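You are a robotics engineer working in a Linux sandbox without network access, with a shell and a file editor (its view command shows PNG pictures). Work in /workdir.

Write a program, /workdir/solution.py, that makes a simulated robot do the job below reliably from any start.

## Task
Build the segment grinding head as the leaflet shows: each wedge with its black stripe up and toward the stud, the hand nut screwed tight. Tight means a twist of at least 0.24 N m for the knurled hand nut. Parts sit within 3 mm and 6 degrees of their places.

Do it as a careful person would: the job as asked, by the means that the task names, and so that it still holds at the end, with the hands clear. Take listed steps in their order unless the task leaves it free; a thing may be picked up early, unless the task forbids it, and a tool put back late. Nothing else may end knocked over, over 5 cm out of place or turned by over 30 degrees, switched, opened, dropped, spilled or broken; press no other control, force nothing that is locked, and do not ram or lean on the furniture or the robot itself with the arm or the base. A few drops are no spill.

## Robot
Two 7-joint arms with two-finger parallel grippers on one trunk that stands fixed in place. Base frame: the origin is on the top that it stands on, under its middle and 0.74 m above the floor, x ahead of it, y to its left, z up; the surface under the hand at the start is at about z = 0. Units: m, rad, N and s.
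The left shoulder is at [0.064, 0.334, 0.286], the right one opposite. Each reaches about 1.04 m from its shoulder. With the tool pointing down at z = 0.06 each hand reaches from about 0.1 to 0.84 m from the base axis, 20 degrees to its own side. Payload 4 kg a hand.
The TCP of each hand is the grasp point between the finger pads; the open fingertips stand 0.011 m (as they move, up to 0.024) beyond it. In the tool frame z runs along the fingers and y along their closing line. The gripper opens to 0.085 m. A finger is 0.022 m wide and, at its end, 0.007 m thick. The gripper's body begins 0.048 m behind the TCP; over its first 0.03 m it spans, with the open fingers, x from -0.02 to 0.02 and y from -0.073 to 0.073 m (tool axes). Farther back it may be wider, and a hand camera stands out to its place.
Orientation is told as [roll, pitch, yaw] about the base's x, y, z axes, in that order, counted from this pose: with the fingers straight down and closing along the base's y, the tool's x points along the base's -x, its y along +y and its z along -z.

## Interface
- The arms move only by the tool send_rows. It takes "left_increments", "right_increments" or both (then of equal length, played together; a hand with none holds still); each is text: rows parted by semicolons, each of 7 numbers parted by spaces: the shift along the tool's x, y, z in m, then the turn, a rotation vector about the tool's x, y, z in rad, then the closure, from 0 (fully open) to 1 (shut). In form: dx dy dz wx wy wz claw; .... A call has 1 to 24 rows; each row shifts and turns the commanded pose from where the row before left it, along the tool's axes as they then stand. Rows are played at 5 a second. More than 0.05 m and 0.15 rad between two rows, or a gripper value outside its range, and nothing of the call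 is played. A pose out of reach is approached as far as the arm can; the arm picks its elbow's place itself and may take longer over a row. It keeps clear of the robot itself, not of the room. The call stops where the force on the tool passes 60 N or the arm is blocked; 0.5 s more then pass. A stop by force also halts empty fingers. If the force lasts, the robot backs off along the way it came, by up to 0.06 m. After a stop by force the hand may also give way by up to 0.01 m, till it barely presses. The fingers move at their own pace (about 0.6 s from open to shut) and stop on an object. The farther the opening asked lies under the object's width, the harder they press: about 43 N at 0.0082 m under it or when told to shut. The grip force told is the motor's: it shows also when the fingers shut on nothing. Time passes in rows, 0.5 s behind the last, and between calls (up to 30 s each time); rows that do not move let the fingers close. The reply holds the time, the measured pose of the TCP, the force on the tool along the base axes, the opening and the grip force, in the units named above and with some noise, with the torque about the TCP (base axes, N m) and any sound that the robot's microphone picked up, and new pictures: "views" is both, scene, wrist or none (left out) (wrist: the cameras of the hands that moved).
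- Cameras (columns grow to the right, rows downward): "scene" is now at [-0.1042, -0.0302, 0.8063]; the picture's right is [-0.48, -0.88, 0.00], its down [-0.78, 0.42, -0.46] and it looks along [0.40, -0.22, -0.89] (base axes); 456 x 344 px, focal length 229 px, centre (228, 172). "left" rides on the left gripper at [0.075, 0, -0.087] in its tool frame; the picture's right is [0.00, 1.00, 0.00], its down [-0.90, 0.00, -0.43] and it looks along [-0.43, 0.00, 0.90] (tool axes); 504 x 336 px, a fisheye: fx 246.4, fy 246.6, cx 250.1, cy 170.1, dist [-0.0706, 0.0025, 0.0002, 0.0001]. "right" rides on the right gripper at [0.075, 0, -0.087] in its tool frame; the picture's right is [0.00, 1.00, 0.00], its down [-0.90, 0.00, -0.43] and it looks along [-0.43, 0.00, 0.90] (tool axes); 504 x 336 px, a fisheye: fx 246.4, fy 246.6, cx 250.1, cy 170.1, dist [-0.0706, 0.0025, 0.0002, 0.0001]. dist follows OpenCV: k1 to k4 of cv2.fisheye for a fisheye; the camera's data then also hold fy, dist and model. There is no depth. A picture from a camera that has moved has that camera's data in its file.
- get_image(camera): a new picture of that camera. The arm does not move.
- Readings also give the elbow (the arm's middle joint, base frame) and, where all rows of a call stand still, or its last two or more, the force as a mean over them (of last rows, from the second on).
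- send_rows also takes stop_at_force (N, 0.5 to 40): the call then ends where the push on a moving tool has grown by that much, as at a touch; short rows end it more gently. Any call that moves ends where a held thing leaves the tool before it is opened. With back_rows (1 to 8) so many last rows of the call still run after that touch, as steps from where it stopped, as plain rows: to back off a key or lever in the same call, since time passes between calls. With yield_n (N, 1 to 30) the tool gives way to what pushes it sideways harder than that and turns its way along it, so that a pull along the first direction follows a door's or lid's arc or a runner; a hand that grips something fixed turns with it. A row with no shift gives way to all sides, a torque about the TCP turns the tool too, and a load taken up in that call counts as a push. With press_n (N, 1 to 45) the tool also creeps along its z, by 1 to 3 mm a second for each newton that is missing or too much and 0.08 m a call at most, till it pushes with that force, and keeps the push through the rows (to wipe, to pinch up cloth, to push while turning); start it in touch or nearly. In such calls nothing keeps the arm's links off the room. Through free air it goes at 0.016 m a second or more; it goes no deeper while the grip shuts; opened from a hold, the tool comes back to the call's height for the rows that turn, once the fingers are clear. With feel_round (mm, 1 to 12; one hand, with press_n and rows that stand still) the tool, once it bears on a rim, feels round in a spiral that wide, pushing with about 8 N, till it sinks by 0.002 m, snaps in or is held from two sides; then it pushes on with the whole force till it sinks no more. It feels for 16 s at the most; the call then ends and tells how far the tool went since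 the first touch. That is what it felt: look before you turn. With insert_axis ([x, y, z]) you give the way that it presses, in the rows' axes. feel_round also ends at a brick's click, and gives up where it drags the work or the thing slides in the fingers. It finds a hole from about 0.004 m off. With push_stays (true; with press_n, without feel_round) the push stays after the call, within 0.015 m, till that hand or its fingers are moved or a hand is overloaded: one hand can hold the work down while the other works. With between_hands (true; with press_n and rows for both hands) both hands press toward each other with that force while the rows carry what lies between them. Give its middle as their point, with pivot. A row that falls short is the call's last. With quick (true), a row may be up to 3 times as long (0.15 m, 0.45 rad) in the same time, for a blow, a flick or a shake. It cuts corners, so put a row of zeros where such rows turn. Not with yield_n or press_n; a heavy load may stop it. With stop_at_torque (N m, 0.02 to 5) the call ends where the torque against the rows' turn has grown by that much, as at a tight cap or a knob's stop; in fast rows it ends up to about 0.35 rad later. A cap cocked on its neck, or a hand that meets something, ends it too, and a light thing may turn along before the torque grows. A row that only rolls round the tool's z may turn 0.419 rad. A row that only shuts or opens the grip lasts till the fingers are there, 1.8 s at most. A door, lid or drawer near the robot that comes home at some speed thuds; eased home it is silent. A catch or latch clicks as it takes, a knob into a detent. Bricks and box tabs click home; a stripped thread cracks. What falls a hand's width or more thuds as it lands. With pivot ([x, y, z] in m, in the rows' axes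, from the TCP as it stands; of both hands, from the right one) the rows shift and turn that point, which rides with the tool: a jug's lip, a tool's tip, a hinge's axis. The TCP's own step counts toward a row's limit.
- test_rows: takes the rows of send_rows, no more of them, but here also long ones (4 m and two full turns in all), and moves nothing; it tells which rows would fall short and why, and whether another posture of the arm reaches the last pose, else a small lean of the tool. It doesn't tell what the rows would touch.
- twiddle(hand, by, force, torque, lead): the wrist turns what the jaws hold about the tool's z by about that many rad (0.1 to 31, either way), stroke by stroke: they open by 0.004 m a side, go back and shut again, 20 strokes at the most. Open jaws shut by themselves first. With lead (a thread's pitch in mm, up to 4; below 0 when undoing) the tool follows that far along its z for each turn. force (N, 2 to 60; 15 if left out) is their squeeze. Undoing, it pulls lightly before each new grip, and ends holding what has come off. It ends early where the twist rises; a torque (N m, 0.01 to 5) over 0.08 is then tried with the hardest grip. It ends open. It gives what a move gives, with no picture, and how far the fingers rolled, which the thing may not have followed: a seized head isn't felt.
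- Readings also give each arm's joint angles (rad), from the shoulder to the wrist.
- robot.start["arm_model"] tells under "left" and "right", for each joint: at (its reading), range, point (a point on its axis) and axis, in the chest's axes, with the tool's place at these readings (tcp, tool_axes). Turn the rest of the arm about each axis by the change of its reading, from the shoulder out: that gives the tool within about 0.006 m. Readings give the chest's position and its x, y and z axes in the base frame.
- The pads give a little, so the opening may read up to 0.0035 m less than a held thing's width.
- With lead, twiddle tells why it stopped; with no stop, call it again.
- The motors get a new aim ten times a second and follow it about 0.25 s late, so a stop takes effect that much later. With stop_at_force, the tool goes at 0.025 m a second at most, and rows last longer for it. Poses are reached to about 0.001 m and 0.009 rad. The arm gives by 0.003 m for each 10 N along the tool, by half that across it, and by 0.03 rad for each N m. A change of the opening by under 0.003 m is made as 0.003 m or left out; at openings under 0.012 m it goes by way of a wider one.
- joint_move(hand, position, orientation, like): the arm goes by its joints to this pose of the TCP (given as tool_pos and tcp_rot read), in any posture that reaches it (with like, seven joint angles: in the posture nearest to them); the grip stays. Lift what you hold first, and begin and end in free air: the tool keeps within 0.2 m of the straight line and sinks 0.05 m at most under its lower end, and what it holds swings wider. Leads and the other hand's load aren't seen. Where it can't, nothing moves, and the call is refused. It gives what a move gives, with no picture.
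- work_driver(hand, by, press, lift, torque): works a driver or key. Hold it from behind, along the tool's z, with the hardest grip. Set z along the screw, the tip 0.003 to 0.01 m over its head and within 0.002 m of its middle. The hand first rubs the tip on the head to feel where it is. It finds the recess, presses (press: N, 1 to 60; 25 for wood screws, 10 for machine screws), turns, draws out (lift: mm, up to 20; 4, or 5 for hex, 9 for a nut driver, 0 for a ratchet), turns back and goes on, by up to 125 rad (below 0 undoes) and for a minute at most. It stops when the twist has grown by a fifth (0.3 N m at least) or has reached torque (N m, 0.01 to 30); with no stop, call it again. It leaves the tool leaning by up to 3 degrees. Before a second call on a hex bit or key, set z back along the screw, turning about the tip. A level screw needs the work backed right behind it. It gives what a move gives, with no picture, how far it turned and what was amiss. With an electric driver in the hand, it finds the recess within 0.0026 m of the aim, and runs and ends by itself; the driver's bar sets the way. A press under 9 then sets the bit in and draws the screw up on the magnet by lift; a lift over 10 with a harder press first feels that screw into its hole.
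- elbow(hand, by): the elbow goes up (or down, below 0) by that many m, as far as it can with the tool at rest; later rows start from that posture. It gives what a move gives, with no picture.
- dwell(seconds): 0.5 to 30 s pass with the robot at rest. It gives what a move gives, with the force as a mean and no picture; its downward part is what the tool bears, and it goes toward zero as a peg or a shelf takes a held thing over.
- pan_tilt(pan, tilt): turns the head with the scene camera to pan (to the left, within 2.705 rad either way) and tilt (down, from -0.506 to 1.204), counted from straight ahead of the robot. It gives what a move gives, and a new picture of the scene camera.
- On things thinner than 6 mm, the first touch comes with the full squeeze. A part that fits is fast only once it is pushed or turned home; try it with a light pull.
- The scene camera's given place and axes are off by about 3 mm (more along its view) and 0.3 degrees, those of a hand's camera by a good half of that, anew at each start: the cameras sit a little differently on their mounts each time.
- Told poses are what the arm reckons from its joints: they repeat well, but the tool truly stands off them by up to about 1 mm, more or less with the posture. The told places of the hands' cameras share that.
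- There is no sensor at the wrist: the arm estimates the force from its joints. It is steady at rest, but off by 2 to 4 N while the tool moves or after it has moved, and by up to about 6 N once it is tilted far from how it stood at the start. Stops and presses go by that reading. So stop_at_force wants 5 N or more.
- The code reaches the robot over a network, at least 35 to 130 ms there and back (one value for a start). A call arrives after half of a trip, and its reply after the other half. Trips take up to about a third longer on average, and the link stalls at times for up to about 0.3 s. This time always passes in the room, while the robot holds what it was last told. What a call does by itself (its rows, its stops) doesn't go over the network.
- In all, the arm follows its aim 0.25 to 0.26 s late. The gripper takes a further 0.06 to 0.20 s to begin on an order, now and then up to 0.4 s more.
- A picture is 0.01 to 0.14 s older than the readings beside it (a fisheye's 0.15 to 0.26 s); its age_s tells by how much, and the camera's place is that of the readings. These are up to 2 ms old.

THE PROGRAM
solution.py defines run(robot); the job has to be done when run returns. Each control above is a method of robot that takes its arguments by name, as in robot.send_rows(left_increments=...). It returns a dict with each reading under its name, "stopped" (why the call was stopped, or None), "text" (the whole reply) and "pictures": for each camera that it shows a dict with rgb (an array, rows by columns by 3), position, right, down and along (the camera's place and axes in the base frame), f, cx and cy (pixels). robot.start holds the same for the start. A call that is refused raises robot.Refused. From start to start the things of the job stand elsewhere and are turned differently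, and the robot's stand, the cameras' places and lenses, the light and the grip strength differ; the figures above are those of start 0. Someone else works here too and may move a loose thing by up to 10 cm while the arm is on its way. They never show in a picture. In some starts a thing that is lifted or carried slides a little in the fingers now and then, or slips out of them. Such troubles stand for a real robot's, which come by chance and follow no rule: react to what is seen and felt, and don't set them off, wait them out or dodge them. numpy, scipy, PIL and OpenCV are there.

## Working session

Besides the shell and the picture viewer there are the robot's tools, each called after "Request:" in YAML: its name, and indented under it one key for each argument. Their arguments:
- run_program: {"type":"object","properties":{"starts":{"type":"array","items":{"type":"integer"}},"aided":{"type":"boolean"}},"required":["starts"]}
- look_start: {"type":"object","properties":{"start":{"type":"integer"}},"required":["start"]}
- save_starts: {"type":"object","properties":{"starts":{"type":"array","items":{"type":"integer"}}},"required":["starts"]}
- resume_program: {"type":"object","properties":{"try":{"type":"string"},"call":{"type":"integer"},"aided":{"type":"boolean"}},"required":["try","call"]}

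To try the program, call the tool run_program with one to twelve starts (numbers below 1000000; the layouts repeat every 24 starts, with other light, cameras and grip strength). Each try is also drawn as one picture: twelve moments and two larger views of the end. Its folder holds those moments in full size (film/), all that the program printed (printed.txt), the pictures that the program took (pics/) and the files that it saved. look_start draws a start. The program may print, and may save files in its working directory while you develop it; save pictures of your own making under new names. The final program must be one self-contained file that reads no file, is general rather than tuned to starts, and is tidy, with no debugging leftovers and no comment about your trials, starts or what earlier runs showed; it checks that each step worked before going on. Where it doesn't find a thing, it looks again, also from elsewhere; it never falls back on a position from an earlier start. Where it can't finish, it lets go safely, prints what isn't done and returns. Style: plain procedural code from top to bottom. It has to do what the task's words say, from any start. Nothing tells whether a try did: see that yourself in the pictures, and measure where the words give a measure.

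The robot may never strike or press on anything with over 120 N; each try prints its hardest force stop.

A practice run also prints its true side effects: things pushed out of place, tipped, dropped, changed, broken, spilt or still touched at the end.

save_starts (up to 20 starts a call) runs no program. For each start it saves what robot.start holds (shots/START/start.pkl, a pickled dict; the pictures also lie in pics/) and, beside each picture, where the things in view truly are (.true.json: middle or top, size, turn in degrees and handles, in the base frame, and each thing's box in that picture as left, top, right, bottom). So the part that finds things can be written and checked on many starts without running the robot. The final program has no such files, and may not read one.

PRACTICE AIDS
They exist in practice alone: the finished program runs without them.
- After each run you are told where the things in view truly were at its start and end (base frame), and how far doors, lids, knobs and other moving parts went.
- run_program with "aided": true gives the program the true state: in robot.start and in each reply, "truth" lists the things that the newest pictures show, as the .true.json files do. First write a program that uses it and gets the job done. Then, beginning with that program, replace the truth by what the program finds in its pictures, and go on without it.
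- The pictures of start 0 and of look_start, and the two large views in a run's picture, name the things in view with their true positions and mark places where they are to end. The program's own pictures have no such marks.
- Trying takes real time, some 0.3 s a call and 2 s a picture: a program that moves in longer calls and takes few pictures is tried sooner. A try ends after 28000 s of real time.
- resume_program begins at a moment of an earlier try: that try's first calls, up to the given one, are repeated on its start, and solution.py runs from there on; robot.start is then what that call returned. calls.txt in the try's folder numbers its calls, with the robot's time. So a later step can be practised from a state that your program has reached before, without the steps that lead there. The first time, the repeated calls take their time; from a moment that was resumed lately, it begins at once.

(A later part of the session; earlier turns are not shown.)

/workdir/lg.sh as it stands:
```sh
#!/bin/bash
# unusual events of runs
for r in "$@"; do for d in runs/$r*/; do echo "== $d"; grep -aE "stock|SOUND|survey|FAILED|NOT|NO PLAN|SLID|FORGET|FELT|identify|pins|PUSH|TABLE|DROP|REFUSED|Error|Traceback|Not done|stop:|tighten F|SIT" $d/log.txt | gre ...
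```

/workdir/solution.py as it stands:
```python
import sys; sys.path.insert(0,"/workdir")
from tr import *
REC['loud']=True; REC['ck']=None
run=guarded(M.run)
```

Request:
run_program:
  starts: [145,143,125,126,127,128,129,130,131,132,133,134]
  aided: true

```text
start 145: the program ran to its end; ended at 849 s after 541 calls; force stops 0; side effects: none; picture: runs/033_start145/film.png
truly, at the start (base frame, m): grinding segment middle [0.152, -0.31, 0.043], turned -150.0 degrees; brass wedge middle [0.21, -0.4, 0.02], turned 161.0 degrees; grinding segment middle [0.471, -0.473, 0.043], turned -103.0 degrees; brass wedge middle [0.367, -0.739, 0.02], turned 1.0 degrees; grinding segment middle [0.226, -0.317, 0.043], turned -73.0 degrees; brass wedge middle [0.159, -0.601, 0.02], turned -120.0 degrees; grinding segment middle [0.486, -0.432, 0.043], turned 89.0 degrees; brass wedge middle [0.498, -0.592, 0.02], turned -148.0 degrees; grinding segment middle [0.439, -0.312, 0.043], turned 75.0 degrees; brass wedge middle [0.325, -0.751, 0.02], turned -73.0 degrees; grinding segment middle [0.297, -0.299, 0.043], turned 55.0 degrees; brass wedge middle [0.178, -0.509, 0.02], turned -34.0 degrees; drive pin middle [0.275, -0.652, 0.029], turned 180.0 degrees; drive pin middle [0.335, -0.652, 0.029], turned 180.0 degrees; nylon sleeve middle [0.431, -0.52, 0.011], turned 150.0 degrees; clamp disc middle [0.223, -0.078, 0.013], turned 75.0 degrees
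truly, at the end (base frame, m): grinding segment middle [0.407, -0.461, 0.078], turned 149.0 degrees; brass wedge middle [0.298, -0.398, 0.05], turned 150.0 degrees; grinding segment middle [0.283, -0.389, 0.078], turned -30.0 degrees; brass wedge middle [0.391, -0.398, 0.05], turned 30.0 degrees; grinding segment middle [0.345, -0.497, 0.078], turned -90.0 degrees; brass wedge middle [0.345, -0.479, 0.05], turned -90.0 degrees; grinding segment middle [0.345, -0.353, 0.078], turned 90.0 degrees; brass wedge middle [0.298, -0.452, 0.05], turned -150.0 degrees; grinding segment middle [0.407, -0.39, 0.078], turned 30.0 degrees; brass wedge middle [0.392, -0.452, 0.05], turned -30.0 degrees; grinding segment middle [0.283, -0.461, 0.078], turned 31.0 degrees; brass wedge middle [0.345, -0.371, 0.05], turned 90.0 degrees; drive pin middle [0.345, -0.458, 0.063], turned -149.0 degrees; drive pin middle [0.345, -0.394, 0.063], turned -150.0 degrees; nylon sleeve middle [0.345, -0.425, 0.063], turned 147.0 degrees; clamp disc middle [0.345, -0.425, 0.083], turned 90.0 degrees
The grinding head is built and the nut is tight.
VERDICT {'segment': (6, 0.9, 0), 'wedge': (6, 0.6, 0), 'pin': (2, 1.1, 0), 'sleeve': (1, 0.5, 0), 'disc': (1, 0.2, 0)}

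start 143: the program ran to its end; ended at 845 s after 512 calls; force stops 0; side effects: none; picture: runs/033_start143/film.png
truly, at the start (base frame, m): grinding segment middle [0.176, -0.213, 0.043], turned 33.0 degrees; brass wedge middle [0.202, -0.529, 0.02], turned -83.0 degrees; grinding segment middle [0.439, -0.116, 0.043], turned -77.0 degrees; brass wedge middle [0.342, -0.305, 0.02], turned 107.0 degrees; grinding segment middle [0.489, -0.327, 0.009], turned 139.0 degrees; brass wedge middle [0.484, -0.728, 0.02], turned 22.0 degrees; grinding segment middle [0.16, -0.343, 0.043], turned 114.0 degrees; brass wedge middle [0.49, -0.445, 0.02], turned 37.0 degrees; grinding segment middle [0.198, -0.406, 0.043], turned 106.0 degrees; brass wedge middle [0.176, -0.803, 0.02], turned 94.0 degrees; grinding segment middle [0.473, -0.384, 0.043], turned -29.0 degrees; brass wedge middle [0.309, -0.543, 0.02], turned 63.0 degrees; drive pin middle [0.275, -0.652, 0.029], turned 180.0 degrees; drive pin middle [0.335, -0.652, 0.029], turned 180.0 degrees; nylon sleeve middle [0.215, -0.594, 0.007], turned -33.0 degrees; clamp disc middle [0.249, -0.074, 0.013], turned 173.0 degrees
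truly, at the end (base frame, m): grinding segment middle [0.407, -0.462, 0.078], turned -31.0 degrees; brass wedge middle [0.392, -0.453, 0.05], turned -30.0 degrees; grinding segment middle [0.408, -0.389, 0.078], turned -150.0 degrees; brass wedge middle [0.345, -0.371, 0.05], turned 90.0 degrees; grinding segment middle [0.345, -0.497, 0.078], turned 90.0 degrees; brass wedge middle [0.392, -0.398, 0.05], turned 29.0 degrees; grinding segment middle [0.345, -0.353, 0.078], turned 90.0 degrees; brass wedge middle [0.298, -0.398, 0.05], turned 150.0 degrees; grinding segment middle [0.283, -0.461, 0.078], turned 30.0 degrees; grinding segment middle [0.283, -0.389, 0.078], turned -30.0 degrees; brass wedge middle [0.298, -0.452, 0.05], turned -150.0 degrees; drive pin middle [0.345, -0.458, 0.063], turned -150.0 degrees; drive pin middle [0.344, -0.393, 0.063], turned -150.0 degrees; nylon sleeve middle [0.345, -0.425, 0.063], turned 30.0 degrees; clamp disc middle [0.345, -0.425, 0.083], turned 90.0 degrees; knurled hand nut middle [0.345, -0.425, 0.106], turned 42.0 degrees
The grinding head is built and the nut is tight.
VERDICT {'segment': (6, 0.9, 0), 'wedge': (6, 1.0, 1), 'pin': (2, 1.0, 0), 'sleeve': (1, 0.6, 0), 'disc': (1, 0.3, 0)}

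start 125: the program ran to its end; ended at 964 s after 598 calls; force stops 0; side effects: none; picture: runs/033_start125/film.png
truly, at the start (base frame, m): grinding segment middle [0.516, 0.277, 0.043], turned 40.0 degrees; brass wedge middle [0.237, 0.306, 0.02], turned -49.0 degrees; grinding segment middle [0.586, 0.366, 0.043], turned 148.0 degrees; brass wedge middle [0.124, 0.255, 0.02], turned 164.0 degrees; grinding segment middle [0.292, 0.395, 0.043], turned -97.0 degrees; brass wedge middle [0.461, 0.076, 0.02], turned 70.0 degrees; grinding segment middle [0.161, 0.349, 0.043], turned -122.0 degrees; brass wedge middle [0.063, -0.083, 0.02], turned -37.0 degrees; grinding segment middle [0.487, 0.185, 0.049], turned -45.0 degrees; brass wedge middle [0.279, -0.036, 0.02], turned 80.0 degrees; grinding segment middle [0.408, 0.008, 0.043], turned -31.0 degrees; brass wedge middle [0.009, -0.202, 0.02], turned 104.0 degrees; drive pin middle [0.106, -0.044, 0.029], turned 135.0 degrees; drive pin middle [0.148, -0.086, 0.029], turned 135.0 degrees; nylon sleeve middle [0.295, -0.112, 0.025], turned -107.0 degrees; clamp disc middle [0.637, 0.241, 0.013], turned -122.0 degrees
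truly, at the end (base frame, m): grinding segment middle [0.366, 0.074, 0.078], turned -15.0 degrees; grinding segment middle [0.316, 0.022, 0.078], turned 105.0 degrees; grinding segment middle [0.245, 0.041, 0.078], turned -135.0 degrees; brass wedge middle [0.245, 0.106, 0.05], turned 164.0 degrees; grinding segment middle [0.348, 0.142, 0.078], turned -135.0 degrees; brass wedge middle [0.349, 0.078, 0.05], turned -15.0 degrees; grinding segment middle [0.279, 0.161, 0.078], turned -75.0 degrees; brass wedge middle [0.283, 0.144, 0.05], turned 105.0 degrees; grinding segment middle [0.228, 0.111, 0.078], turned -15.0 degrees; drive pin middle [0.319, 0.114, 0.063], turned 165.0 degrees; drive pin middle [0.274, 0.07, 0.063], turned -180.0 degrees; clamp disc middle [0.297, 0.091, 0.083], turned -135.0 degrees; knurled hand nut middle [0.297, 0.092, 0.106], turned -84.0 degrees
The grinding head is built and the nut is tight.
VERDICT {'segment': (6, 1.7, 0), 'wedge': (6, 1.8, 1), 'pin': (2, 1.6, 0), 'sleeve': (1, 0.6, 0), 'disc': (1, 1.9, 0), 'nut': (1, 0.9, 0)}

start 126: the program ran to its end; ended at 966 s after 602 calls; force stops 0; side effects: none; picture: runs/033_start126/film.png
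truly, at the start (base frame, m): grinding segment middle [0.334, 0.188, 0.043], turned 37.0 degrees; brass wedge middle [0.113, -0.216, 0.02], turned -112.0 degrees; grinding segment middle [0.262, 0.194, 0.043], turned 49.0 degrees; brass wedge middle [0.357, -0.231, 0.02], turned 3.0 degrees; grinding segment middle [0.284, 0.375, 0.043], turned 108.0 degrees; brass wedge middle [0.114, 0.026, 0.02], turned 37.0 degrees; grinding segment middle [0.009, 0.217, 0.043], turned -143.0 degrees; brass wedge middle [0.137, -0.31, 0.02], turned -64.0 degrees; grinding segment middle [0.383, 0.402, 0.043], turned 93.0 degrees; brass wedge middle [0.374, 0.106, 0.02], turned -53.0 degrees; grinding segment middle [0.083, 0.11, 0.043], turned -97.0 degrees; brass wedge middle [0.394, 0.177, 0.02], turned 29.0 degrees; drive pin middle [0.204, -0.162, 0.029], turned -175.0 degrees; drive pin middle [0.263, -0.157, 0.029], turned -175.0 degrees; nylon sleeve middle [0.081, -0.117, 0.007], turned -113.0 degrees; clamp disc middle [0.164, 0.455, 0.013], turned -160.0 degrees
truly, at the end (base frame, m): grinding segment middle [0.245, 0.147, 0.078], turned 91.0 degrees; grinding segment middle [0.183, 0.111, 0.078], turned -30.0 degrees; grinding segment middle [0.308, 0.111, 0.078], turned 30.0 degrees; grinding segment middle [0.182, 0.038, 0.078], turned -150.0 degrees; grinding segment middle [0.307, 0.038, 0.078], turned -30.0 degrees; grinding segment middle [0.246, 0.003, 0.078], turned -90.0 degrees; drive pin middle [0.245, 0.043, 0.063], turned -160.0 degrees; drive pin middle [0.245, 0.107, 0.063], turned -160.0 degrees; clamp disc middle [0.245, 0.076, 0.083], turned 89.0 degrees; knurled hand nut middle [0.245, 0.075, 0.106], turned -121.0 degrees; knurled arbor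 nut middle [0.165, 0.58, 0.022], turned 180.0 degrees
The grinding head is built and the nut is tight.
VERDICT {'segment': (6, 1.8, 0), 'wedge': (6, 1.6, 0), 'pin': (2, 1.2, 0), 'sleeve': (1, 1.7, 0), 'disc': (1, 1.6, 0)}

start 127: the program ran to its end; ended at 1124 s after 695 calls; force stops 0; side effects: none; picture: runs/033_start127/film.png
truly, at the start (base frame, m): grinding segment middle [0.332, -0.362, 0.043], turned 25.0 degrees; brass wedge middle [0.089, -0.512, 0.02], turned 173.0 degrees; grinding segment middle [0.435, -0.459, 0.043], turned -102.0 degrees; brass wedge middle [0.107, -0.811, 0.02], turned -60.0 degrees; grinding segment middle [0.171, -0.41, 0.043], turned -35.0 degrees; brass wedge middle [0.383, -0.792, 0.02], turned 89.0 degrees; grinding segment middle [0.139, -0.311, 0.043], turned -148.0 degrees; brass wedge middle [0.294, -0.818, 0.02], turned -155.0 degrees; grinding segment middle [0.276, -0.343, 0.043], turned -38.0 degrees; brass wedge middle [0.136, -0.611, 0.02], turned 62.0 degrees; grinding segment middle [0.487, -0.209, 0.043], turned 16.0 degrees; brass wedge middle [0.228, -0.571, 0.02], turned -67.0 degrees; drive pin middle [0.244, -0.697, 0.029], turned 178.0 degrees; drive pin middle [0.304, -0.699, 0.029], turned 178.0 degrees; nylon sleeve middle [0.133, -0.728, 0.007], turned -131.0 degrees; clamp disc middle [0.214, -0.109, 0.013], turned -173.0 degrees
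truly, at the end (base frame, m): grinding segment middle [0.295, -0.403, 0.078], turned 90.0 degrees; brass wedge middle [0.248, -0.502, 0.05], turned -151.0 degrees; grinding segment middle [0.357, -0.44, 0.078], turned -150.0 degrees; grinding segment middle [0.232, -0.511, 0.078], turned 29.0 degrees; brass wedge middle [0.295, -0.421, 0.05], turned 90.0 degrees; grinding segment middle [0.295, -0.547, 0.078], turned 89.0 degrees; brass wedge middle [0.295, -0.529, 0.05], turned -90.0 degrees; grinding segment middle [0.233, -0.439, 0.078], turned 150.0 degrees; brass wedge middle [0.248, -0.448, 0.05], turned 149.0 degrees; grinding segment middle [0.357, -0.511, 0.078], turned -30.0 degrees; brass wedge middle [0.342, -0.502, 0.05], turned -30.0 degrees; drive pin middle [0.294, -0.508, 0.063], turned -137.0 degrees; drive pin middle [0.295, -0.443, 0.063], turned -137.0 degrees; clamp disc middle [0.296, -0.475, 0.083], turned 89.0 degrees; knurled hand nut middle [0.295, -0.475, 0.106], turned 87.0 degrees
The grinding head is built and the nut is tight.
VERDICT {'segment': (6, 1.5, 0), 'wedge': (6, 0.7, 1), 'pin': (2, 1.8, 1), 'sleeve': (1, 0.8, 0), 'disc': (1, 1.4, 0)}

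start 128: the program ran to its end; ended at 944 s after 565 calls; force stops 0; side effects: none; picture: runs/033_start128/film.png
truly, at the start (base frame, m): grinding segment middle [0.214, -0.484, 0.043], turned -162.0 degrees; brass wedge middle [0.112, -0.719, 0.02], turned 76.0 degrees; grinding segment middle [0.321, -0.298, 0.009], turned -32.0 degrees; brass wedge middle [0.464, -0.766, 0.02], turned -34.0 degrees; grinding segment middle [0.195, -0.281, 0.043], turned -152.0 degrees; brass wedge middle [0.125, -0.629, 0.02], turned 27.0 degrees; grinding segment middle [0.418, -0.026, 0.043], turned -153.0 degrees; brass wedge middle [0.293, -0.76, 0.02], turned -174.0 degrees; grinding segment middle [0.205, -0.396, 0.043], turned 155.0 degrees; brass wedge middle [0.205, -0.573, 0.02], turned -145.0 degrees; grinding segment middle [0.473, -0.304, 0.043], turned 61.0 degrees; brass wedge middle [0.488, -0.516, 0.02], turned 29.0 degrees; drive pin middle [0.309, -0.672, 0.029], turned -179.0 degrees; drive pin middle [0.369, -0.671, 0.029], turned -179.0 degrees; nylon sleeve middle [0.493, -0.453, 0.007], turned -17.0 degrees; clamp disc middle [0.245, -0.083, 0.013], turned -5.0 degrees
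truly, at the end (base frame, m): grinding segment middle [0.282, -0.461, 0.078], turned -150.0 degrees; grinding segment middle [0.345, -0.497, 0.078], turned -90.0 degrees; brass wedge middle [0.391, -0.452, 0.05], turned -30.0 degrees; grinding segment middle [0.407, -0.462, 0.078], turned 150.0 degrees; brass wedge middle [0.298, -0.399, 0.05], turned 150.0 degrees; grinding segment middle [0.407, -0.39, 0.078], turned -149.0 degrees; brass wedge middle [0.345, -0.479, 0.05], turned -90.0 degrees; grinding segment middle [0.283, -0.389, 0.078], turned 149.0 degrees; brass wedge middle [0.298, -0.452, 0.05], turned -150.0 degrees; grinding segment middle [0.345, -0.353, 0.078], turned 90.0 degrees; brass wedge middle [0.345, -0.371, 0.05], turned 90.0 degrees; drive pin middle [0.345, -0.458, 0.063], turned -149.0 degrees; drive pin middle [0.345, -0.394, 0.063], turned -179.0 degrees; nylon sleeve middle [0.345, -0.425, 0.063], turned -2.0 degrees; clamp disc middle [0.345, -0.426, 0.083], turned -90.0 degrees; knurled hand nut middle [0.345, -0.425, 0.106], turned -173.0 degrees
The grinding head is built and the nut is tight.
VERDICT {'segment': (6, 1.0, 0), 'wedge': (6, 1.1, 0), 'pin': (2, 0.6, 0), 'sleeve': (1, 0.9, 0), 'disc': (1, 0.2, 0)}

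start 129: the program ran to its end; ended at 869 s after 524 calls; force stops 0; side effects: none; picture: runs/033_start129/film.png
truly, at the start (base frame, m): grinding segment middle [0.508, -0.162, 0.043], turned 100.0 degrees; brass wedge middle [0.193, -0.241, 0.02], turned -125.0 degrees; grinding segment middle [0.138, -0.447, 0.009], turned 64.0 degrees; brass wedge middle [0.132, -0.667, 0.02], turned 40.0 degrees; grinding segment middle [0.213, -0.391, 0.009], turned -133.0 degrees; brass wedge middle [0.196, -0.674, 0.02], turned -133.0 degrees; grinding segment middle [0.429, -0.287, 0.043], turned 89.0 degrees; brass wedge middle [0.478, -0.518, 0.02], turned 75.0 degrees; grinding segment middle [0.294, -0.148, 0.043], turned -78.0 degrees; brass wedge middle [0.539, -0.681, 0.02], turned 72.0 degrees; grinding segment middle [0.483, -0.399, 0.043], turned 45.0 degrees; brass wedge middle [0.389, -0.75, 0.02], turned -60.0 degrees; drive pin middle [0.306, -0.648, 0.029], turned -180.0 degrees; nylon sleeve middle [0.463, -0.331, 0.007], turned -163.0 degrees; clamp disc middle [0.45, -0.043, 0.013], turned -133.0 degrees; knurled hand nut middle [0.294, -0.824, 0.01], turned 59.0 degrees
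truly, at the end (base frame, m): grinding segment middle [0.407, -0.389, 0.078], turned 30.0 degrees; brass wedge middle [0.298, -0.398, 0.05], turned 150.0 degrees; grinding segment middle [0.344, -0.497, 0.078], turned -90.0 degrees; grinding segment middle [0.407, -0.461, 0.078], turned -30.0 degrees; grinding segment middle [0.282, -0.389, 0.078], turned 150.0 degrees; brass wedge middle [0.298, -0.451, 0.05], turned -150.0 degrees; grinding segment middle [0.344, -0.353, 0.078], turned -90.0 degrees; brass wedge middle [0.345, -0.371, 0.05], turned 90.0 degrees; grinding segment middle [0.282, -0.461, 0.078], turned 30.0 degrees; brass wedge middle [0.392, -0.452, 0.05], turned -30.0 degrees; drive pin middle [0.345, -0.457, 0.063], turned -135.0 degrees; drive pin middle [0.345, -0.393, 0.063], turned -179.0 degrees; nylon sleeve middle [0.345, -0.425, 0.063], turned 173.0 degrees; clamp disc middle [0.344, -0.425, 0.083], turned 90.0 degrees; knurled hand nut middle [0.345, -0.425, 0.106], turned 77.0 degrees
The grinding head is built and the nut is tight.
VERDICT {'segment': (7, 144.7, 0), 'wedge': (5, 0.8, 1), 'pin': (2, 0.7, 0), 'sleeve': (1, 0.7, 0), 'disc': (1, 0.6, 0), 'nut': (1, 0.5, 0)}

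start 130: the program ran to its end; ended at 967 s after 596 calls; force stops 0; side effects: none; picture: runs/033_start130/film.png
truly, at the start (base frame, m): grinding segment middle [0.348, -0.196, 0.043], turned -87.0 degrees; brass wedge middle [0.313, -0.773, 0.02], turned 85.0 degrees; grinding segment middle [0.056, -0.452, 0.043], turned -85.0 degrees; brass wedge middle [0.041, -0.584, 0.02], turned -173.0 degrees; grinding segment middle [0.32, -0.152, 0.043], turned -97.0 degrees; brass wedge middle [0.077, -0.642, 0.02], turned -108.0 degrees; grinding segment middle [0.373, -0.455, 0.043], turned -161.0 degrees; brass wedge middle [0.012, -0.813, 0.02], turned 126.0 degrees; grinding segment middle [0.314, -0.361, 0.043], turned 152.0 degrees; brass wedge middle [0.12, -0.548, 0.02], turned -132.0 degrees; grinding segment middle [0.379, -0.565, 0.043], turned -109.0 degrees; brass wedge middle [0.144, -0.746, 0.02], turned 95.0 degrees; drive pin middle [0.172, -0.693, 0.029], turned 179.0 degrees; drive pin middle [0.232, -0.694, 0.029], turned 179.0 degrees; nylon sleeve middle [0.254, -0.782, 0.007], turned 12.0 degrees; clamp disc middle [0.194, -0.115, 0.013], turned -22.0 degrees
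truly, at the end (base frame, m): grinding segment middle [0.245, -0.547, 0.078], turned -91.0 degrees; brass wedge middle [0.292, -0.502, 0.05], turned -30.0 degrees; grinding segment middle [0.246, -0.403, 0.078], turned -91.0 degrees; brass wedge middle [0.198, -0.448, 0.05], turned 150.0 degrees; grinding segment middle [0.307, -0.51, 0.078], turned 150.0 degrees; grinding segment middle [0.182, -0.439, 0.078], turned 150.0 degrees; grinding segment middle [0.183, -0.511, 0.078], turned 30.0 degrees; grinding segment middle [0.307, -0.439, 0.078], turned -150.0 degrees; drive pin middle [0.245, -0.443, 0.063], turned -136.0 degrees; drive pin middle [0.245, -0.507, 0.063], turned 134.0 degrees; clamp disc middle [0.245, -0.476, 0.083], turned -90.0 degrees; knurled hand nut middle [0.245, -0.475, 0.106], turned 40.0 degrees
The grinding head is built and the nut is tight.
VERDICT {'segment': (7, 144.2, 0), 'wedge': (5, 136.1, 1), 'pin': (1, 1.3, 0), 'disc': (1, 1.9, 0), 'nut': (1, 1.2, 0)}

start 131: the program ran to its end; ended at 884 s after 568 calls; force stops 0; side effects: none; picture: runs/033_start131/film.png
truly, at the start (base frame, m): grinding segment middle [0.178, -0.096, 0.043], turned 36.0 degrees; brass wedge middle [0.475, -0.463, 0.02], turned -142.0 degrees; grinding segment middle [0.465, -0.258, 0.043], turned 79.0 degrees; brass wedge middle [0.207, -0.359, 0.02], turned -76.0 degrees; grinding segment middle [0.483, -0.392, 0.043], turned -37.0 degrees; brass wedge middle [0.383, -0.724, 0.02], turned 35.0 degrees; grinding segment middle [0.162, -0.22, 0.043], turned 6.0 degrees; brass wedge middle [0.37, -0.665, 0.02], turned -48.0 degrees; grinding segment middle [0.232, -0.306, 0.043], turned -151.0 degrees; brass wedge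 middle [0.44, -0.699, 0.02], turned 180.0 degrees; grinding segment middle [0.569, -0.113, 0.043], turned 42.0 degrees; brass wedge middle [0.3, -0.67, 0.02], turned 99.0 degrees; drive pin middle [0.275, -0.602, 0.029], turned 180.0 degrees; drive pin middle [0.335, -0.602, 0.029], turned 180.0 degrees; nylon sleeve middle [0.456, -0.329, 0.007], turned -175.0 degrees; clamp disc middle [0.422, 0.01, 0.013], turned -133.0 degrees
truly, at the end (base frame, m): grinding segment middle [0.407, -0.411, 0.078], turned -30.0 degrees; brass wedge middle [0.298, -0.403, 0.05], turned -150.0 degrees; grinding segment middle [0.344, -0.304, 0.078], turned 90.0 degrees; brass wedge middle [0.391, -0.402, 0.05], turned -30.0 degrees; grinding segment middle [0.282, -0.411, 0.078], turned 30.0 degrees; brass wedge middle [0.392, -0.349, 0.05], turned 30.0 degrees; grinding segment middle [0.344, -0.448, 0.078], turned -90.0 degrees; brass wedge middle [0.345, -0.321, 0.05], turned 90.0 degrees; grinding segment middle [0.283, -0.339, 0.078], turned 150.0 degrees; brass wedge middle [0.344, -0.429, 0.05], turned -90.0 degrees; grinding segment middle [0.407, -0.339, 0.078], turned 30.0 degrees; brass wedge middle [0.297, -0.348, 0.05], turned 150.0 degrees; drive pin middle [0.344, -0.407, 0.063], turned -150.0 degrees; drive pin middle [0.344, -0.344, 0.063], turned -120.0 degrees; nylon sleeve middle [0.344, -0.376, 0.063], turned -173.0 degrees; clamp disc middle [0.344, -0.376, 0.083], turned 90.0 degrees
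The grinding head is built and the nut is tight.
VERDICT {'segment': (6, 1.4, 0), 'wedge': (6, 1.1, 0), 'pin': (2, 0.9, 0), 'sleeve': (1, 0.6, 0), 'disc': (1, 0.4, 0)}

start 132: the program ran to its end; ended at 1321 s after 932 calls; force stops 0; side effects: none; picture: runs/033_start132/film.png
truly, at the start (base frame, m): grinding segment middle [0.155, -0.199, 0.043], turned -118.0 degrees; brass wedge middle [0.167, -0.446, 0.02], turned -167.0 degrees; grinding segment middle [0.194, -0.344, 0.043], turned -79.0 degrees; brass wedge middle [0.167, -0.689, 0.02], turned -163.0 degrees; grinding segment middle [0.408, -0.117, 0.043], turned 13.0 degrees; brass wedge middle [0.281, -0.541, 0.023], turned -159.0 degrees; grinding segment middle [0.171, -0.283, 0.043], turned -160.0 degrees; brass wedge middle [0.363, -0.716, 0.02], turned -5.0 degrees; grinding segment middle [0.467, -0.319, 0.043], turned -42.0 degrees; brass wedge middle [0.219, -0.498, 0.02], turned -148.0 degrees; grinding segment middle [0.365, -0.3, 0.043], turned -29.0 degrees; brass wedge middle [0.127, -0.53, 0.02], turned -26.0 degrees; drive pin middle [0.285, -0.653, 0.029], turned -179.0 degrees; drive pin middle [0.345, -0.653, 0.029], turned -179.0 degrees; nylon sleeve middle [0.486, -0.692, 0.007], turned 134.0 degrees; clamp disc middle [0.218, -0.082, 0.013], turned -81.0 degrees
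truly, at the end (base frame, m): grinding segment middle [0.407, -0.461, 0.078], turned 150.0 degrees; brass wedge middle [0.298, -0.398, 0.05], turned 150.0 degrees; grinding segment middle [0.345, -0.353, 0.078], turned -90.0 degrees; brass wedge middle [0.345, -0.479, 0.05], turned -90.0 degrees; grinding segment middle [0.344, -0.497, 0.078], turned -89.0 degrees; brass wedge middle [0.392, -0.399, 0.05], turned 30.0 degrees; grinding segment middle [0.408, -0.389, 0.078], turned -150.0 degrees; brass wedge middle [0.298, -0.452, 0.05], turned -150.0 degrees; grinding segment middle [0.283, -0.461, 0.078], turned -150.0 degrees; brass wedge middle [0.392, -0.452, 0.05], turned -30.0 degrees; grinding segment middle [0.283, -0.389, 0.078], turned -30.0 degrees; brass wedge middle [0.345, -0.371, 0.05], turned 90.0 degrees; drive pin middle [0.345, -0.458, 0.063], turned -149.0 degrees; drive pin middle [0.344, -0.393, 0.063], turned -179.0 degrees; nylon sleeve middle [0.345, -0.425, 0.063], turned 151.0 degrees; clamp disc middle [0.345, -0.425, 0.083], turned -90.0 degrees
The grinding head is built and the nut is tight.
VERDICT {'segment': (6, 1.4, 0), 'wedge': (6, 1.5, 0), 'pin': (2, 1.5, 0), 'sleeve': (1, 0.7, 0), 'disc': (1, 0.5, 0)}

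start 133: the program ran to its end; ended at 876 s after 547 calls; force stops 0; side effects: none; picture: runs/033_start133/film.png
truly, at the start (base frame, m): grinding segment middle [0.514, -0.193, 0.043], turned 32.0 degrees; brass wedge middle [0.345, -0.353, 0.02], turned -158.0 degrees; grinding segment middle [0.123, -0.484, 0.043], turned 39.0 degrees; brass wedge middle [0.448, -0.639, 0.02], turned -158.0 degrees; grinding segment middle [0.18, -0.569, 0.043], turned 89.0 degrees; brass wedge middle [0.179, -0.486, 0.02], turned 143.0 degrees; grinding segment middle [0.19, -0.368, 0.043], turned -48.0 degrees; brass wedge middle [0.115, -0.653, 0.02], turned 72.0 degrees; grinding segment middle [0.267, -0.176, 0.043], turned 109.0 degrees; brass wedge middle [0.269, -0.877, 0.02], turned 173.0 degrees; grinding segment middle [0.429, -0.473, 0.043], turned 169.0 degrees; brass wedge middle [0.372, -0.799, 0.02], turned -159.0 degrees; drive pin middle [0.225, -0.702, 0.029], turned -180.0 degrees; drive pin middle [0.285, -0.702, 0.029], turned -180.0 degrees; nylon sleeve middle [0.237, -0.741, 0.007], turned -126.0 degrees; clamp disc middle [0.09, -0.204, 0.013], turned -94.0 degrees
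truly, at the end (base frame, m): grinding segment middle [0.357, -0.511, 0.078], turned -30.0 degrees; brass wedge middle [0.248, -0.448, 0.05], turned 150.0 degrees; grinding segment middle [0.295, -0.547, 0.078], turned 90.0 degrees; brass wedge middle [0.249, -0.502, 0.05], turned -150.0 degrees; grinding segment middle [0.233, -0.51, 0.078], turned 30.0 degrees; brass wedge middle [0.342, -0.449, 0.05], turned 30.0 degrees; grinding segment middle [0.232, -0.439, 0.078], turned -31.0 degrees; brass wedge middle [0.295, -0.421, 0.05], turned 90.0 degrees; grinding segment middle [0.357, -0.439, 0.078], turned 30.0 degrees; brass wedge middle [0.341, -0.502, 0.05], turned -30.0 degrees; grinding segment middle [0.295, -0.403, 0.078], turned 90.0 degrees; brass wedge middle [0.295, -0.529, 0.05], turned -90.0 degrees; drive pin middle [0.295, -0.507, 0.063], turned -135.0 degrees; drive pin middle [0.295, -0.443, 0.063], turned -135.0 degrees; nylon sleeve middle [0.295, -0.474, 0.063], turned -96.0 degrees; clamp disc middle [0.295, -0.474, 0.083], turned 91.0 degrees
The grinding head is built and the nut is tight.
VERDICT {'segment': (6, 1.2, 0), 'wedge': (5, 1.1, 0), 'pin': (2, 0.5, 0), 'sleeve': (1, 1.2, 0), 'disc': (1, 1.0, 0), 'nut': (1, 0.2, 0)}

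start 134: the program ran to its end; ended at 899 s after 560 calls; force stops 0; side effects: none; picture: runs/033_start134/film.png
truly, at the start (base frame, m): grinding segment middle [0.139, -0.261, 0.043], turned -130.0 degrees; brass wedge middle [0.131, -0.523, 0.02], turned 162.0 degrees; grinding segment middle [0.183, -0.399, 0.043], turned -49.0 degrees; brass wedge middle [0.402, -0.591, 0.005], turned 65.0 degrees; grinding segment middle [0.116, -0.418, 0.043], turned 87.0 degrees; brass wedge middle [0.205, -0.51, 0.02], turned 3.0 degrees; grinding segment middle [0.221, -0.456, 0.043], turned -94.0 degrees; brass wedge middle [0.259, -0.824, 0.02], turned -56.0 degrees; grinding segment middle [0.478, -0.404, 0.043], turned -29.0 degrees; brass wedge middle [0.338, -0.589, 0.02], turned 82.0 degrees; grinding segment middle [0.325, -0.35, 0.043], turned -51.0 degrees; brass wedge middle [0.484, -0.491, 0.02], turned -62.0 degrees; drive pin middle [0.295, -0.707, 0.029], turned 171.0 degrees; drive pin middle [0.354, -0.716, 0.029], turned 171.0 degrees; nylon sleeve middle [0.234, -0.725, 0.007], turned -179.0 degrees; clamp disc middle [0.438, -0.089, 0.013], turned 153.0 degrees
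truly, at the end (base frame, m): grinding segment middle [0.407, -0.439, 0.078], turned -151.0 degrees; brass wedge middle [0.298, -0.502, 0.05], turned -150.0 degrees; grinding segment middle [0.407, -0.512, 0.078], turned -31.0 degrees; brass wedge middle [0.391, -0.448, 0.05], turned 30.0 degrees; grinding segment middle [0.345, -0.547, 0.078], turned 91.0 degrees; brass wedge middle [0.345, -0.421, 0.05], turned 90.0 degrees; grinding segment middle [0.282, -0.439, 0.078], turned -30.0 degrees; brass wedge middle [0.392, -0.502, 0.05], turned -30.0 degrees; grinding segment middle [0.345, -0.403, 0.078], turned -89.0 degrees; brass wedge middle [0.298, -0.448, 0.05], turned 149.0 degrees; grinding segment middle [0.282, -0.511, 0.078], turned -150.0 degrees; brass wedge middle [0.344, -0.529, 0.05], turned -90.0 degrees; drive pin middle [0.345, -0.508, 0.063], turned 171.0 degrees; drive pin middle [0.345, -0.443, 0.063], turned -159.0 degrees; nylon sleeve middle [0.345, -0.475, 0.063], turned -130.0 degrees; clamp disc middle [0.345, -0.475, 0.083], turned 90.0 degrees
The grinding head is built and the nut is tight.
VERDICT {'segment': (6, 1.3, 0), 'wedge': (6, 0.9, 1), 'pin': (2, 1.7, 0), 'sleeve': (1, 0.8, 0), 'disc': (1, 0.6, 0)}
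```

```bash
cd /workdir && ls && cat build.sh && ./build.sh && wc -l main.py && N=14 W=100 ./lg.sh 033 | head -200
```

```text
__pycache__
build.sh
ck
col.py
dev.py
dims.py
e1.py
e2.py
e3.py
e4.py
e5.py
e6.py
e7.py
e8.py
e9.py
e_.py
ed1.py
ed2.py
ed3.py
endv.py
exp_drop.py
fithead.py
geo.py
jf.py
kv.py
layouts.txt
lg.sh
lg2.sh
lib.py
main.py
off.py
pics
pinfind.py
runs
shots
sol_dev.py
sol_drop.py
sol_pin.py
solution.py
src
st.py
start0
sub.py
t1.py
t10.py
t11.py
t12.py
t13.py
t14.py
t15.py
t16.py
t17.py
t18.py
t19.py
t2.py
t20.py
t21.py
t22.py
t23.py
t24.py
t25.py
t26.py
t27.py
t28.py
t29.py
t3.py
t30.py
t31.py
t32.py
t33.py
t34.py
t35.py
t36.py
t37.py
t38.py
t39.py
t4.py
t40.py
t41.py
t42.py
t43.py
t44.py
t45.py
t46.py
t47.py
t48.py
t49.py
t5.py
t50.py
t51.py
t52.py
t53.py
t6.py
t7.py
t8.py
t9.py
tr.py
unused.py
verify.py
view
vw.py
#!/bin/bash
cd /workdir; cat src/[a-z]_*.py > main.py
2206 main.py
== runs/033_start125/
[ 105.3] stock {'segment': (0, 1), 'sleeve': (0, 1)} ['left', 'right']
[ 216.1] identify sleeve 3 0.68 [ 142.4 -145.6 23.3]  T [-0.1 -0.2 1.7] tilt 0 (mine 0)
[ 399.9] CLOSE IN FAILED
[ 414.0] identify wedge 3 0.47 [ 5.8 -411.4 20. ]  T [-0.4 -0.2 0. ] tilt 0 (mine 0)
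[ 512.4] identify segment 3 0.50 [ 68.6 200.5 47.5]  T [-0. -0.9 1.5] tilt 0 (mine 0)
[ 682.0] plan nut right TABLE cost 8.1 [-229. -99.3 10. ]  w 36 tilt 15
== runs/033_start126/
[ 104.9] stock {'wedge': (0, 1)} ['left', 'right']
[ 260.6] identify wedge 3 0.40 [128.1 30.7 20. ] up [ 0. -0. 1.] T [ 0. 0.2 -0. ] tilt 0 (mine 0)
[ 393.8] plan wedge right TABLE cost 10.1 [-109.3 -386.2 20. ] up [ 0. -0. 1.] w 30 tilt 60
[ 398.1] REFUSED joint_move it found no way there; nothing moved
[ 398.1] CLOSE IN FAILED
[ 398.1] plan wedge left TABLE cost 12.1 [-109.3 -386.2 20. ] up [ 0. -0. 1.] w 14 tilt 30
[ 654.6] CLOSE IN FAILED
[ 671.1] identify segment 3 0.49 [138. 327.2 42.5]  T [ 0.2 -0.4 0.5] tilt 0 (mine 0)
[ 688.1] SLID [0.6 0. 2.2] -2.06 T [-0.8 -0.4 -2.6] tilt 0 (mine 2)
[ 690.4] SLID [ 0.1 -0. 5.3] -0.69 T [-0.9 0.3 -2.8] tilt 1 (mine 1)
== runs/033_start127/
[ 66.7] stock {'disc': (0, 1), 'nut': (0, 1)} ['right']
[ 319.6] plan wedge right TABLE cost 10.3 [-66.9 -95.6 20. ] up [ 0. -0. 1.] w 14 tilt 3
[ 390.1] identify disc 3 0.55 [-81.1 365.9 12.8]  T [ 0.2 -0.5 0.2] tilt 0 (mine 0)
[ 614.4] identify nut 3 0.10 [-243. 466.4 19.3] up [ 0.82 -0.51 -0.26] 
[ 632.4] identify nut 3 0.10 [-235.4 448.1 18.2] up [-0.95 0.3 0. ] 
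[ 632.4] identify nut 3 0.13 [-237.2 447.2 22.1] up [-0.89 0.38 0.24] 
[ 632.4] identify nut 3 0.18 [-234.2 485.2 95.9] up [1. 0.01 0. ] 
[ 632.4] identify nut 3 0.12 [-236.6 447.4 23.5] up [-0.88 0.4 0.24] 
[ 632.4] identify nut 3 0.00
[ 632.4] identify nut 3 0.16 [-235.4 449.3 20.9] up [-0.92 0.3 0.26] 
[ 632.4] identify nut 3 0.34 [-453.6 401.5 68.9] up [-0.14 0.99 -0. ] 
[ 632.4] identify nut 3 0.13 [-236.4 449.1 21.2] up [-0.89 0.4 0.24] 
[ 632.4] identify nut 3 0.22 [-422.3 401.6 82.7] up [-0.41 0.91 -0. ] 
[ 632.4] identify nut 3 0.30 [-445.1 402.9 69.1] up [-0.14 0.99 0. ] 
== runs/033_start128/
[ 391.8] plan segment right TABLE cost 7.7 [-149.6 144.1 42.4]  w 50 tilt 30
[ 425.4] plan segment right PUSH cost 10.1 [-23.4 126.7 9. ] up [ 0.97 0.24 -0. ] w 0 tilt 14
[ 478.8] identify segment 3 0.52 [-139.2 114.2 8.9] up [-0.93 -0.36 -0. ] T [-0.8 0.6 0.1] tilt 90 (
[ 550.2] SLID [ 1. 0. -2.2] -1.15 T [-0. -0.7 -2.3] tilt 0 (mine 1)
[ 647.1] SLID [ 0.2 -0. 0.9] 3.21 T [0.5 0.3 0.5] tilt 0 (mine 3)
[ 672.7] plan nut right TABLE cost 7.5 [-217. -88.6 10. ]  w 36 tilt 15
== runs/033_start129/
[ 391.8] plan segment right PUSH cost 8.5 [-132.1 34.4 9. ] up [ 0.69 0.73 -0. ] w 0 tilt 26
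[ 433.0] identify segment 3 0.46 [-134.8 111.9 8.9] up [-0.55 -0.83 -0. ] T [ 0.2 -0.2 0.1] tilt 90 
[ 661.2] FELT [-0.08 0.38 9.2 ] None
== runs/033_start130/
[ 70.2] survey
[ 166.9] stock {'segment': (1, 1)} ['right']
[ 522.5] identify segment 3 0.21 [ 88.5 292.8 42.5]  T [ 14.2 -14.6 0.5] tilt 0 (mine 0)
[ 567.1] identify segment 3 0.21 [ 88.4 293.7 42.5] up [ 0. -0. 1.] T [ 14.2 -15.6 0.5] tilt 0 (mine
[ 567.1] identify segment 3 0.23 [ 89.1 293.6 42.5] up [ 0. -0. 1.] T [ 13.6 -15.5 0.5] tilt 0 (mine
[ 567.1] identify segment 3 0.54 [103.5 279.5 42.5]  T [-0.8 -1.4 0.5] tilt 0 (mine 0)
[ 567.1] identify segment 3 0.22 [ 89.6 293.5 42.5] up [ 0. -0. 1.] T [ 13. -15.4 0.5] tilt 0 (mine 
[ 567.1] identify segment 3 0.24 [ 86.7 293.9 42.5] up [ 0. -0. 1.] T [ 16. -15.8 0.5] tilt 0 (mine 
[ 567.1] identify segment 3 0.19 [ 85.6 294.2 42.5]  T [ 17. -16.1 0.5] tilt 0 (mine 0)
[ 567.1] identify segment 3 0.23 [ 88.8 293.7 42.5] up [ 0. -0. 1.] T [ 13.8 -15.5 0.5] tilt 0 (mine
[ 567.1] identify segment 3 0.53 [103.5 279.5 42.5]  T [-0.8 -1.3 0.5] tilt 0 (mine 0)
[ 567.1] identify segment 3 0.55 [ 74.7 323. 42.5] up [ 0. -0. 1.] T [ 0. -0.8 0.5] tilt 0 (mine 0)
[ 567.1] identify segment 3 0.19 [ 97.4 294.3 42.5] up [ 0. -0. 1.] T [ 5.3 -16.2 0.5] tilt 0 (mine 
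[ 567.1] identify segment 3 0.54 [103.5 279.5 42.5]  T [-0.9 -1.4 0.5] tilt 0 (mine 0)
== runs/033_start131/
[ 154.1] plan sleeve right PUSH cost 5.5 [111.1 46.1 6.5]  w 0 tilt 0
[ 191.5] identify sleeve 3 0.57 [119.4 45.8 6.5]  T [0.4 0.8 0.6] tilt 0 (mine 0)
[ 544.9] SLID [-0.4 0. 2.2] -0.23 T [ 0.9 -1.5 2.3] tilt 0 (mine 1)
[ 568.0] FELT [-2.31 0.79 -2.88]
[ 586.7] SLID [ 1.4 0. -4.1] -0.23 T [-1. -0.5 -4.3] tilt 0 (mine 0)
[ 590.8] SLID [0. 0. 2.3] -1.38 T [-1.7 -0.9 -1.6] tilt 0 (mine 2)
[ 610.1] plan nut right TABLE cost 9.3 [-197.8 18.4 10. ]  w 36 tilt 45
== runs/033_start132/
[ 60.3] stock {'wedge': (0, 1)} ['right']
[ 194.2] identify wedge 3 0.50 [ -64.2 -116.4 21.6] up [ 0.44 -0.75 0.49] T [-0.3 0.1 1.4] tilt 59 (
[ 200.1] identify wedge 5 0.51 [ -64.3 -116.4 21.7] up [ 0.43 -0.75 0.5 ] T [-0.1 0.2 1.3] tilt 59 (
[ 209.8] stop: send_rows
[ 211.1] FORGET wedge by note [-122. -70. 172.]
[ 213.2] TAKE FAILED 0.03 0.0
[ 229.3] identify wedge 3 0.46 [ -93.7 -105.2 15. ] up [ 0.5 -0.87 -0. ] T [-0.8 -0. 0. ] tilt 90 (m
[ 229.3] identify wedge 3 0.46 [ -93.6 -105.2 15. ] up [ 0.5 -0.87 -0. ] T [-0.8 -0. 0. ] tilt 90 (m
[ 229.3] identify wedge 3 0.46 [ -93.7 -105.1 15. ] up [ 0.5 -0.87 -0. ] T [-0.7 -0.1 0. ] tilt 90 (
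[ 250.5] identify wedge 3 0.43 [ -94.1 -105.2 14.9] up [ 0.5 -0.87 -0. ] T [-0.4 -0. 0.1] tilt 90 (m
[ 258.0] identify wedge 5 0.54 [ -94.2 -105.2 14.9] up [ 0.49 -0.87 -0. ] T [-0.3 0. 0.1] tilt 90 (m
[ 357.1] plan wedge right TABLE cost 12.0 [ -64.3 -116.4 21.7] up [ 0.43 -0.75 0.5 ] w 14 tilt 47
[ 388.7] stop: send_rows
[ 394.2] FORGET wedge by note [ 41. -55. 177.]
== runs/033_start133/
[ 64.1] stock {'disc': (0, 1)} ['right']
[ 326.8] plan segment right TABLE cost 7.6 [-171.5 -9.3 42.5]  w 18 tilt 15
[ 353.5] plan wedge right TABLE cost 11.0 [-115.9 -10.6 20. ]  w 14 tilt 15
[ 426.7] identify disc 3 0.60 [-205.1 271.4 12.9]  T [ 0.3 -0.4 0.1] tilt 0 (mine 0)
== runs/033_start134/
[ 63.7] stock {'segment rack': (0, 1), 'wedge': (0, 1)} ['right']
[ 214.2] identify wedge 3 0.37 [ 57.6 -116.2 5.4] up [-0.43 -0.9 0.12] T [ 0.1 -0.1 -0.4] tilt 83 (m
[ 227.9] identify wedge 5 0.48 [ 57.9 -116.6 5.3] up [-0.41 -0.9 0.12] T [-0.3 0.2 -0.3] tilt 83 (mi
[ 325.3] plan wedge right TABLE cost 8.7 [ 57.9 -116.6 5.3] up [-0.41 -0.9 0.12] w 30 tilt 23
[ 377.1] plan wedge right TABLE cost 10.4 [-139.8 -35.6 20. ]  w 14 tilt 15
== runs/033_start143/
[ 546.0] SLID [ 1.6 0. -0.3] 2.29 T [-0.3 0.7 1. ] tilt 0 (mine 2)
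== runs/033_start145/
[ 68.2] stock {'segment': (0, 1), 'sleeve': (0, 1)} ['right']
[ 176.5] identify sleeve 3 0.56 [ 86.1 -94.6 10.5] up [ 0.09 -0.33 0.94] T [ 0.3 -0.3 0.5] tilt 22 (
[ 420.6] identify segment 3 0.52 [141.1 -6.7 42.5]  T [ 0.1 -0. 0.5] tilt 0 (mine 0)
[ 453.9] FELT [-0.83 0.18 0.48]
[ 528.3] FELT [-0.69 0.06 -0.47] None
```

```bash
cd /workdir && cp main.py solution.py && python unused.py; grep -n -i -E "truth|open\(|pickle|start [0-9]|trial|earlier run|debug|imwrite|\.save" solution.py | head -20; grep -n "print(" solution.py; sed -n 1,80p solution.py
```

```text
unused function run
long 0 139
['ij', 'arm_model', 'point', 'tcp', 'axis', 'at', 'chest position', 'range', '_tcp_rot', '_tool_pos', '_joint angles', '_gripper_width', '_increments', 'every row is in reach', 'left the tool', 'down', 'along', 'position', 'stop_at_force', 'fingers rolled', 'shut on nothing', 'torque']
2199:        print("The robot refused a move:", refusal)
2206:    print("Not done: fitting of " + ", ".join(steps) + "." if steps else "The grinding head is built and the nut is tight.")
"""Builds the segment grinding head: pins, sleeve, wedges, clamp disc, segments, hand nut.

Poses are 4 x 4 matrices in the base frame. The bench frame has its origin under the head's
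stud, x toward the leaflet and y to the left. Lengths are in metres, angles in radians.
"""
import cv2
import numpy as np
from scipy import ndimage
from scipy.spatial import ConvexHull, cKDTree
from scipy.spatial.transform import Rotation

HANDS = ("left", "right")
OPEN = 0.085
DOWN = np.diag([-1.0, 1.0, -1.0])
UP = np.array([0.0, 0.0, 1.0])
LENS = np.array([0.075, 0.0, -0.087])

HEAD_TOP, HEAD_RADIUS = 0.056, 0.093
SLOT_OUTER, SLOT_MIDDLE, SLOT_INNER = 0.0813, 0.0627, 0.0479
SEGMENT_SLOT, WEDGE_SLOT = 0.0255, 0.0156
HOLE_PITCH, HOLE_RADIUS = 0.032, 0.0052
STUD_TOP, STUD_RADIUS, THREAD_PITCH, THREAD_LENGTH = 0.108, 0.006, 0.00175, 0.0106
WEDGE_HALF, WEDGE_SLOPE = 0.0079, np.radians(7)
PLATE, BOSS, CHAMFER = 0.009, 0.019, 0.0008
POCKET_FLOOR, WEDGE_PITCH, WEDGE_TOP, PIN_TOP = 0.0355, 0.054, 0.070, 0.085

LINK = {}     # the robot and its newest readings
ARMS = {}     # per hand: kinematics, commanded pose, asked opening, held part
CAMERAS = {}  # per camera: white balance, mount correction, rays
WORLD = {}    # bench frame, racks, parts, kept pictures


# ---------------------------------------------------------------- geometry

def turn(axis, angle):
    """Rotation matrices about a coordinate axis (0, 1 or 2)."""
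    angle = np.asarray(angle, float)
    i, j = (axis + 1) % 3, (axis + 2) % 3
    R = np.zeros(angle.shape + (3, 3))
    R[..., axis, axis] = 1
    R[..., i, i] = R[..., j, j] = np.cos(angle)
    R[..., j, i] = np.sin(angle)
    R[..., i, j] = -np.sin(angle)
    return R


def spin(vector):
    """Rotation matrices of rotation vectors."""
    vector = np.asarray(vector, float)
    return Rotation.from_rotvec(vector.reshape(-1, 3)).as_matrix().reshape(vector.shape + (3,))


def pose(p=(0, 0, 0), R=np.eye(3)):
    p, R = np.asarray(p, float), np.asarray(R, float)
    T = np.zeros(np.broadcast_shapes(p.shape[:-1], R.shape[:-2]) + (4, 4))
    T[..., :3, :3], T[..., :3, 3], T[..., 3, 3] = R, p, 1
    return T


def inverse(T):
    R = np.swapaxes(T[..., :3, :3], -1, -2)
    return pose(-(R @ T[..., :3, 3:])[..., 0], R)


def carry(T, points):
    return np.asarray(points) @ np.swapaxes(T[..., :3, :3], -1, -2) + T[..., None, :3, 3]


def shifted(T, by):
    return pose(T[..., :3, 3] + by, T[..., :3, :3])


def difference(A, B):
    """Distance and angle between two poses."""
    cosine = ((A[..., :3, :3] * B[..., :3, :3]).sum((-1, -2)) - 1) / 2
    return norm(A[..., :3, 3] - B[..., :3, 3]), np.arccos(np.clip(cosine, -1, 1))


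def norm(v):
    return np.sqrt((np.asarray(v) ** 2).sum(-1))
```

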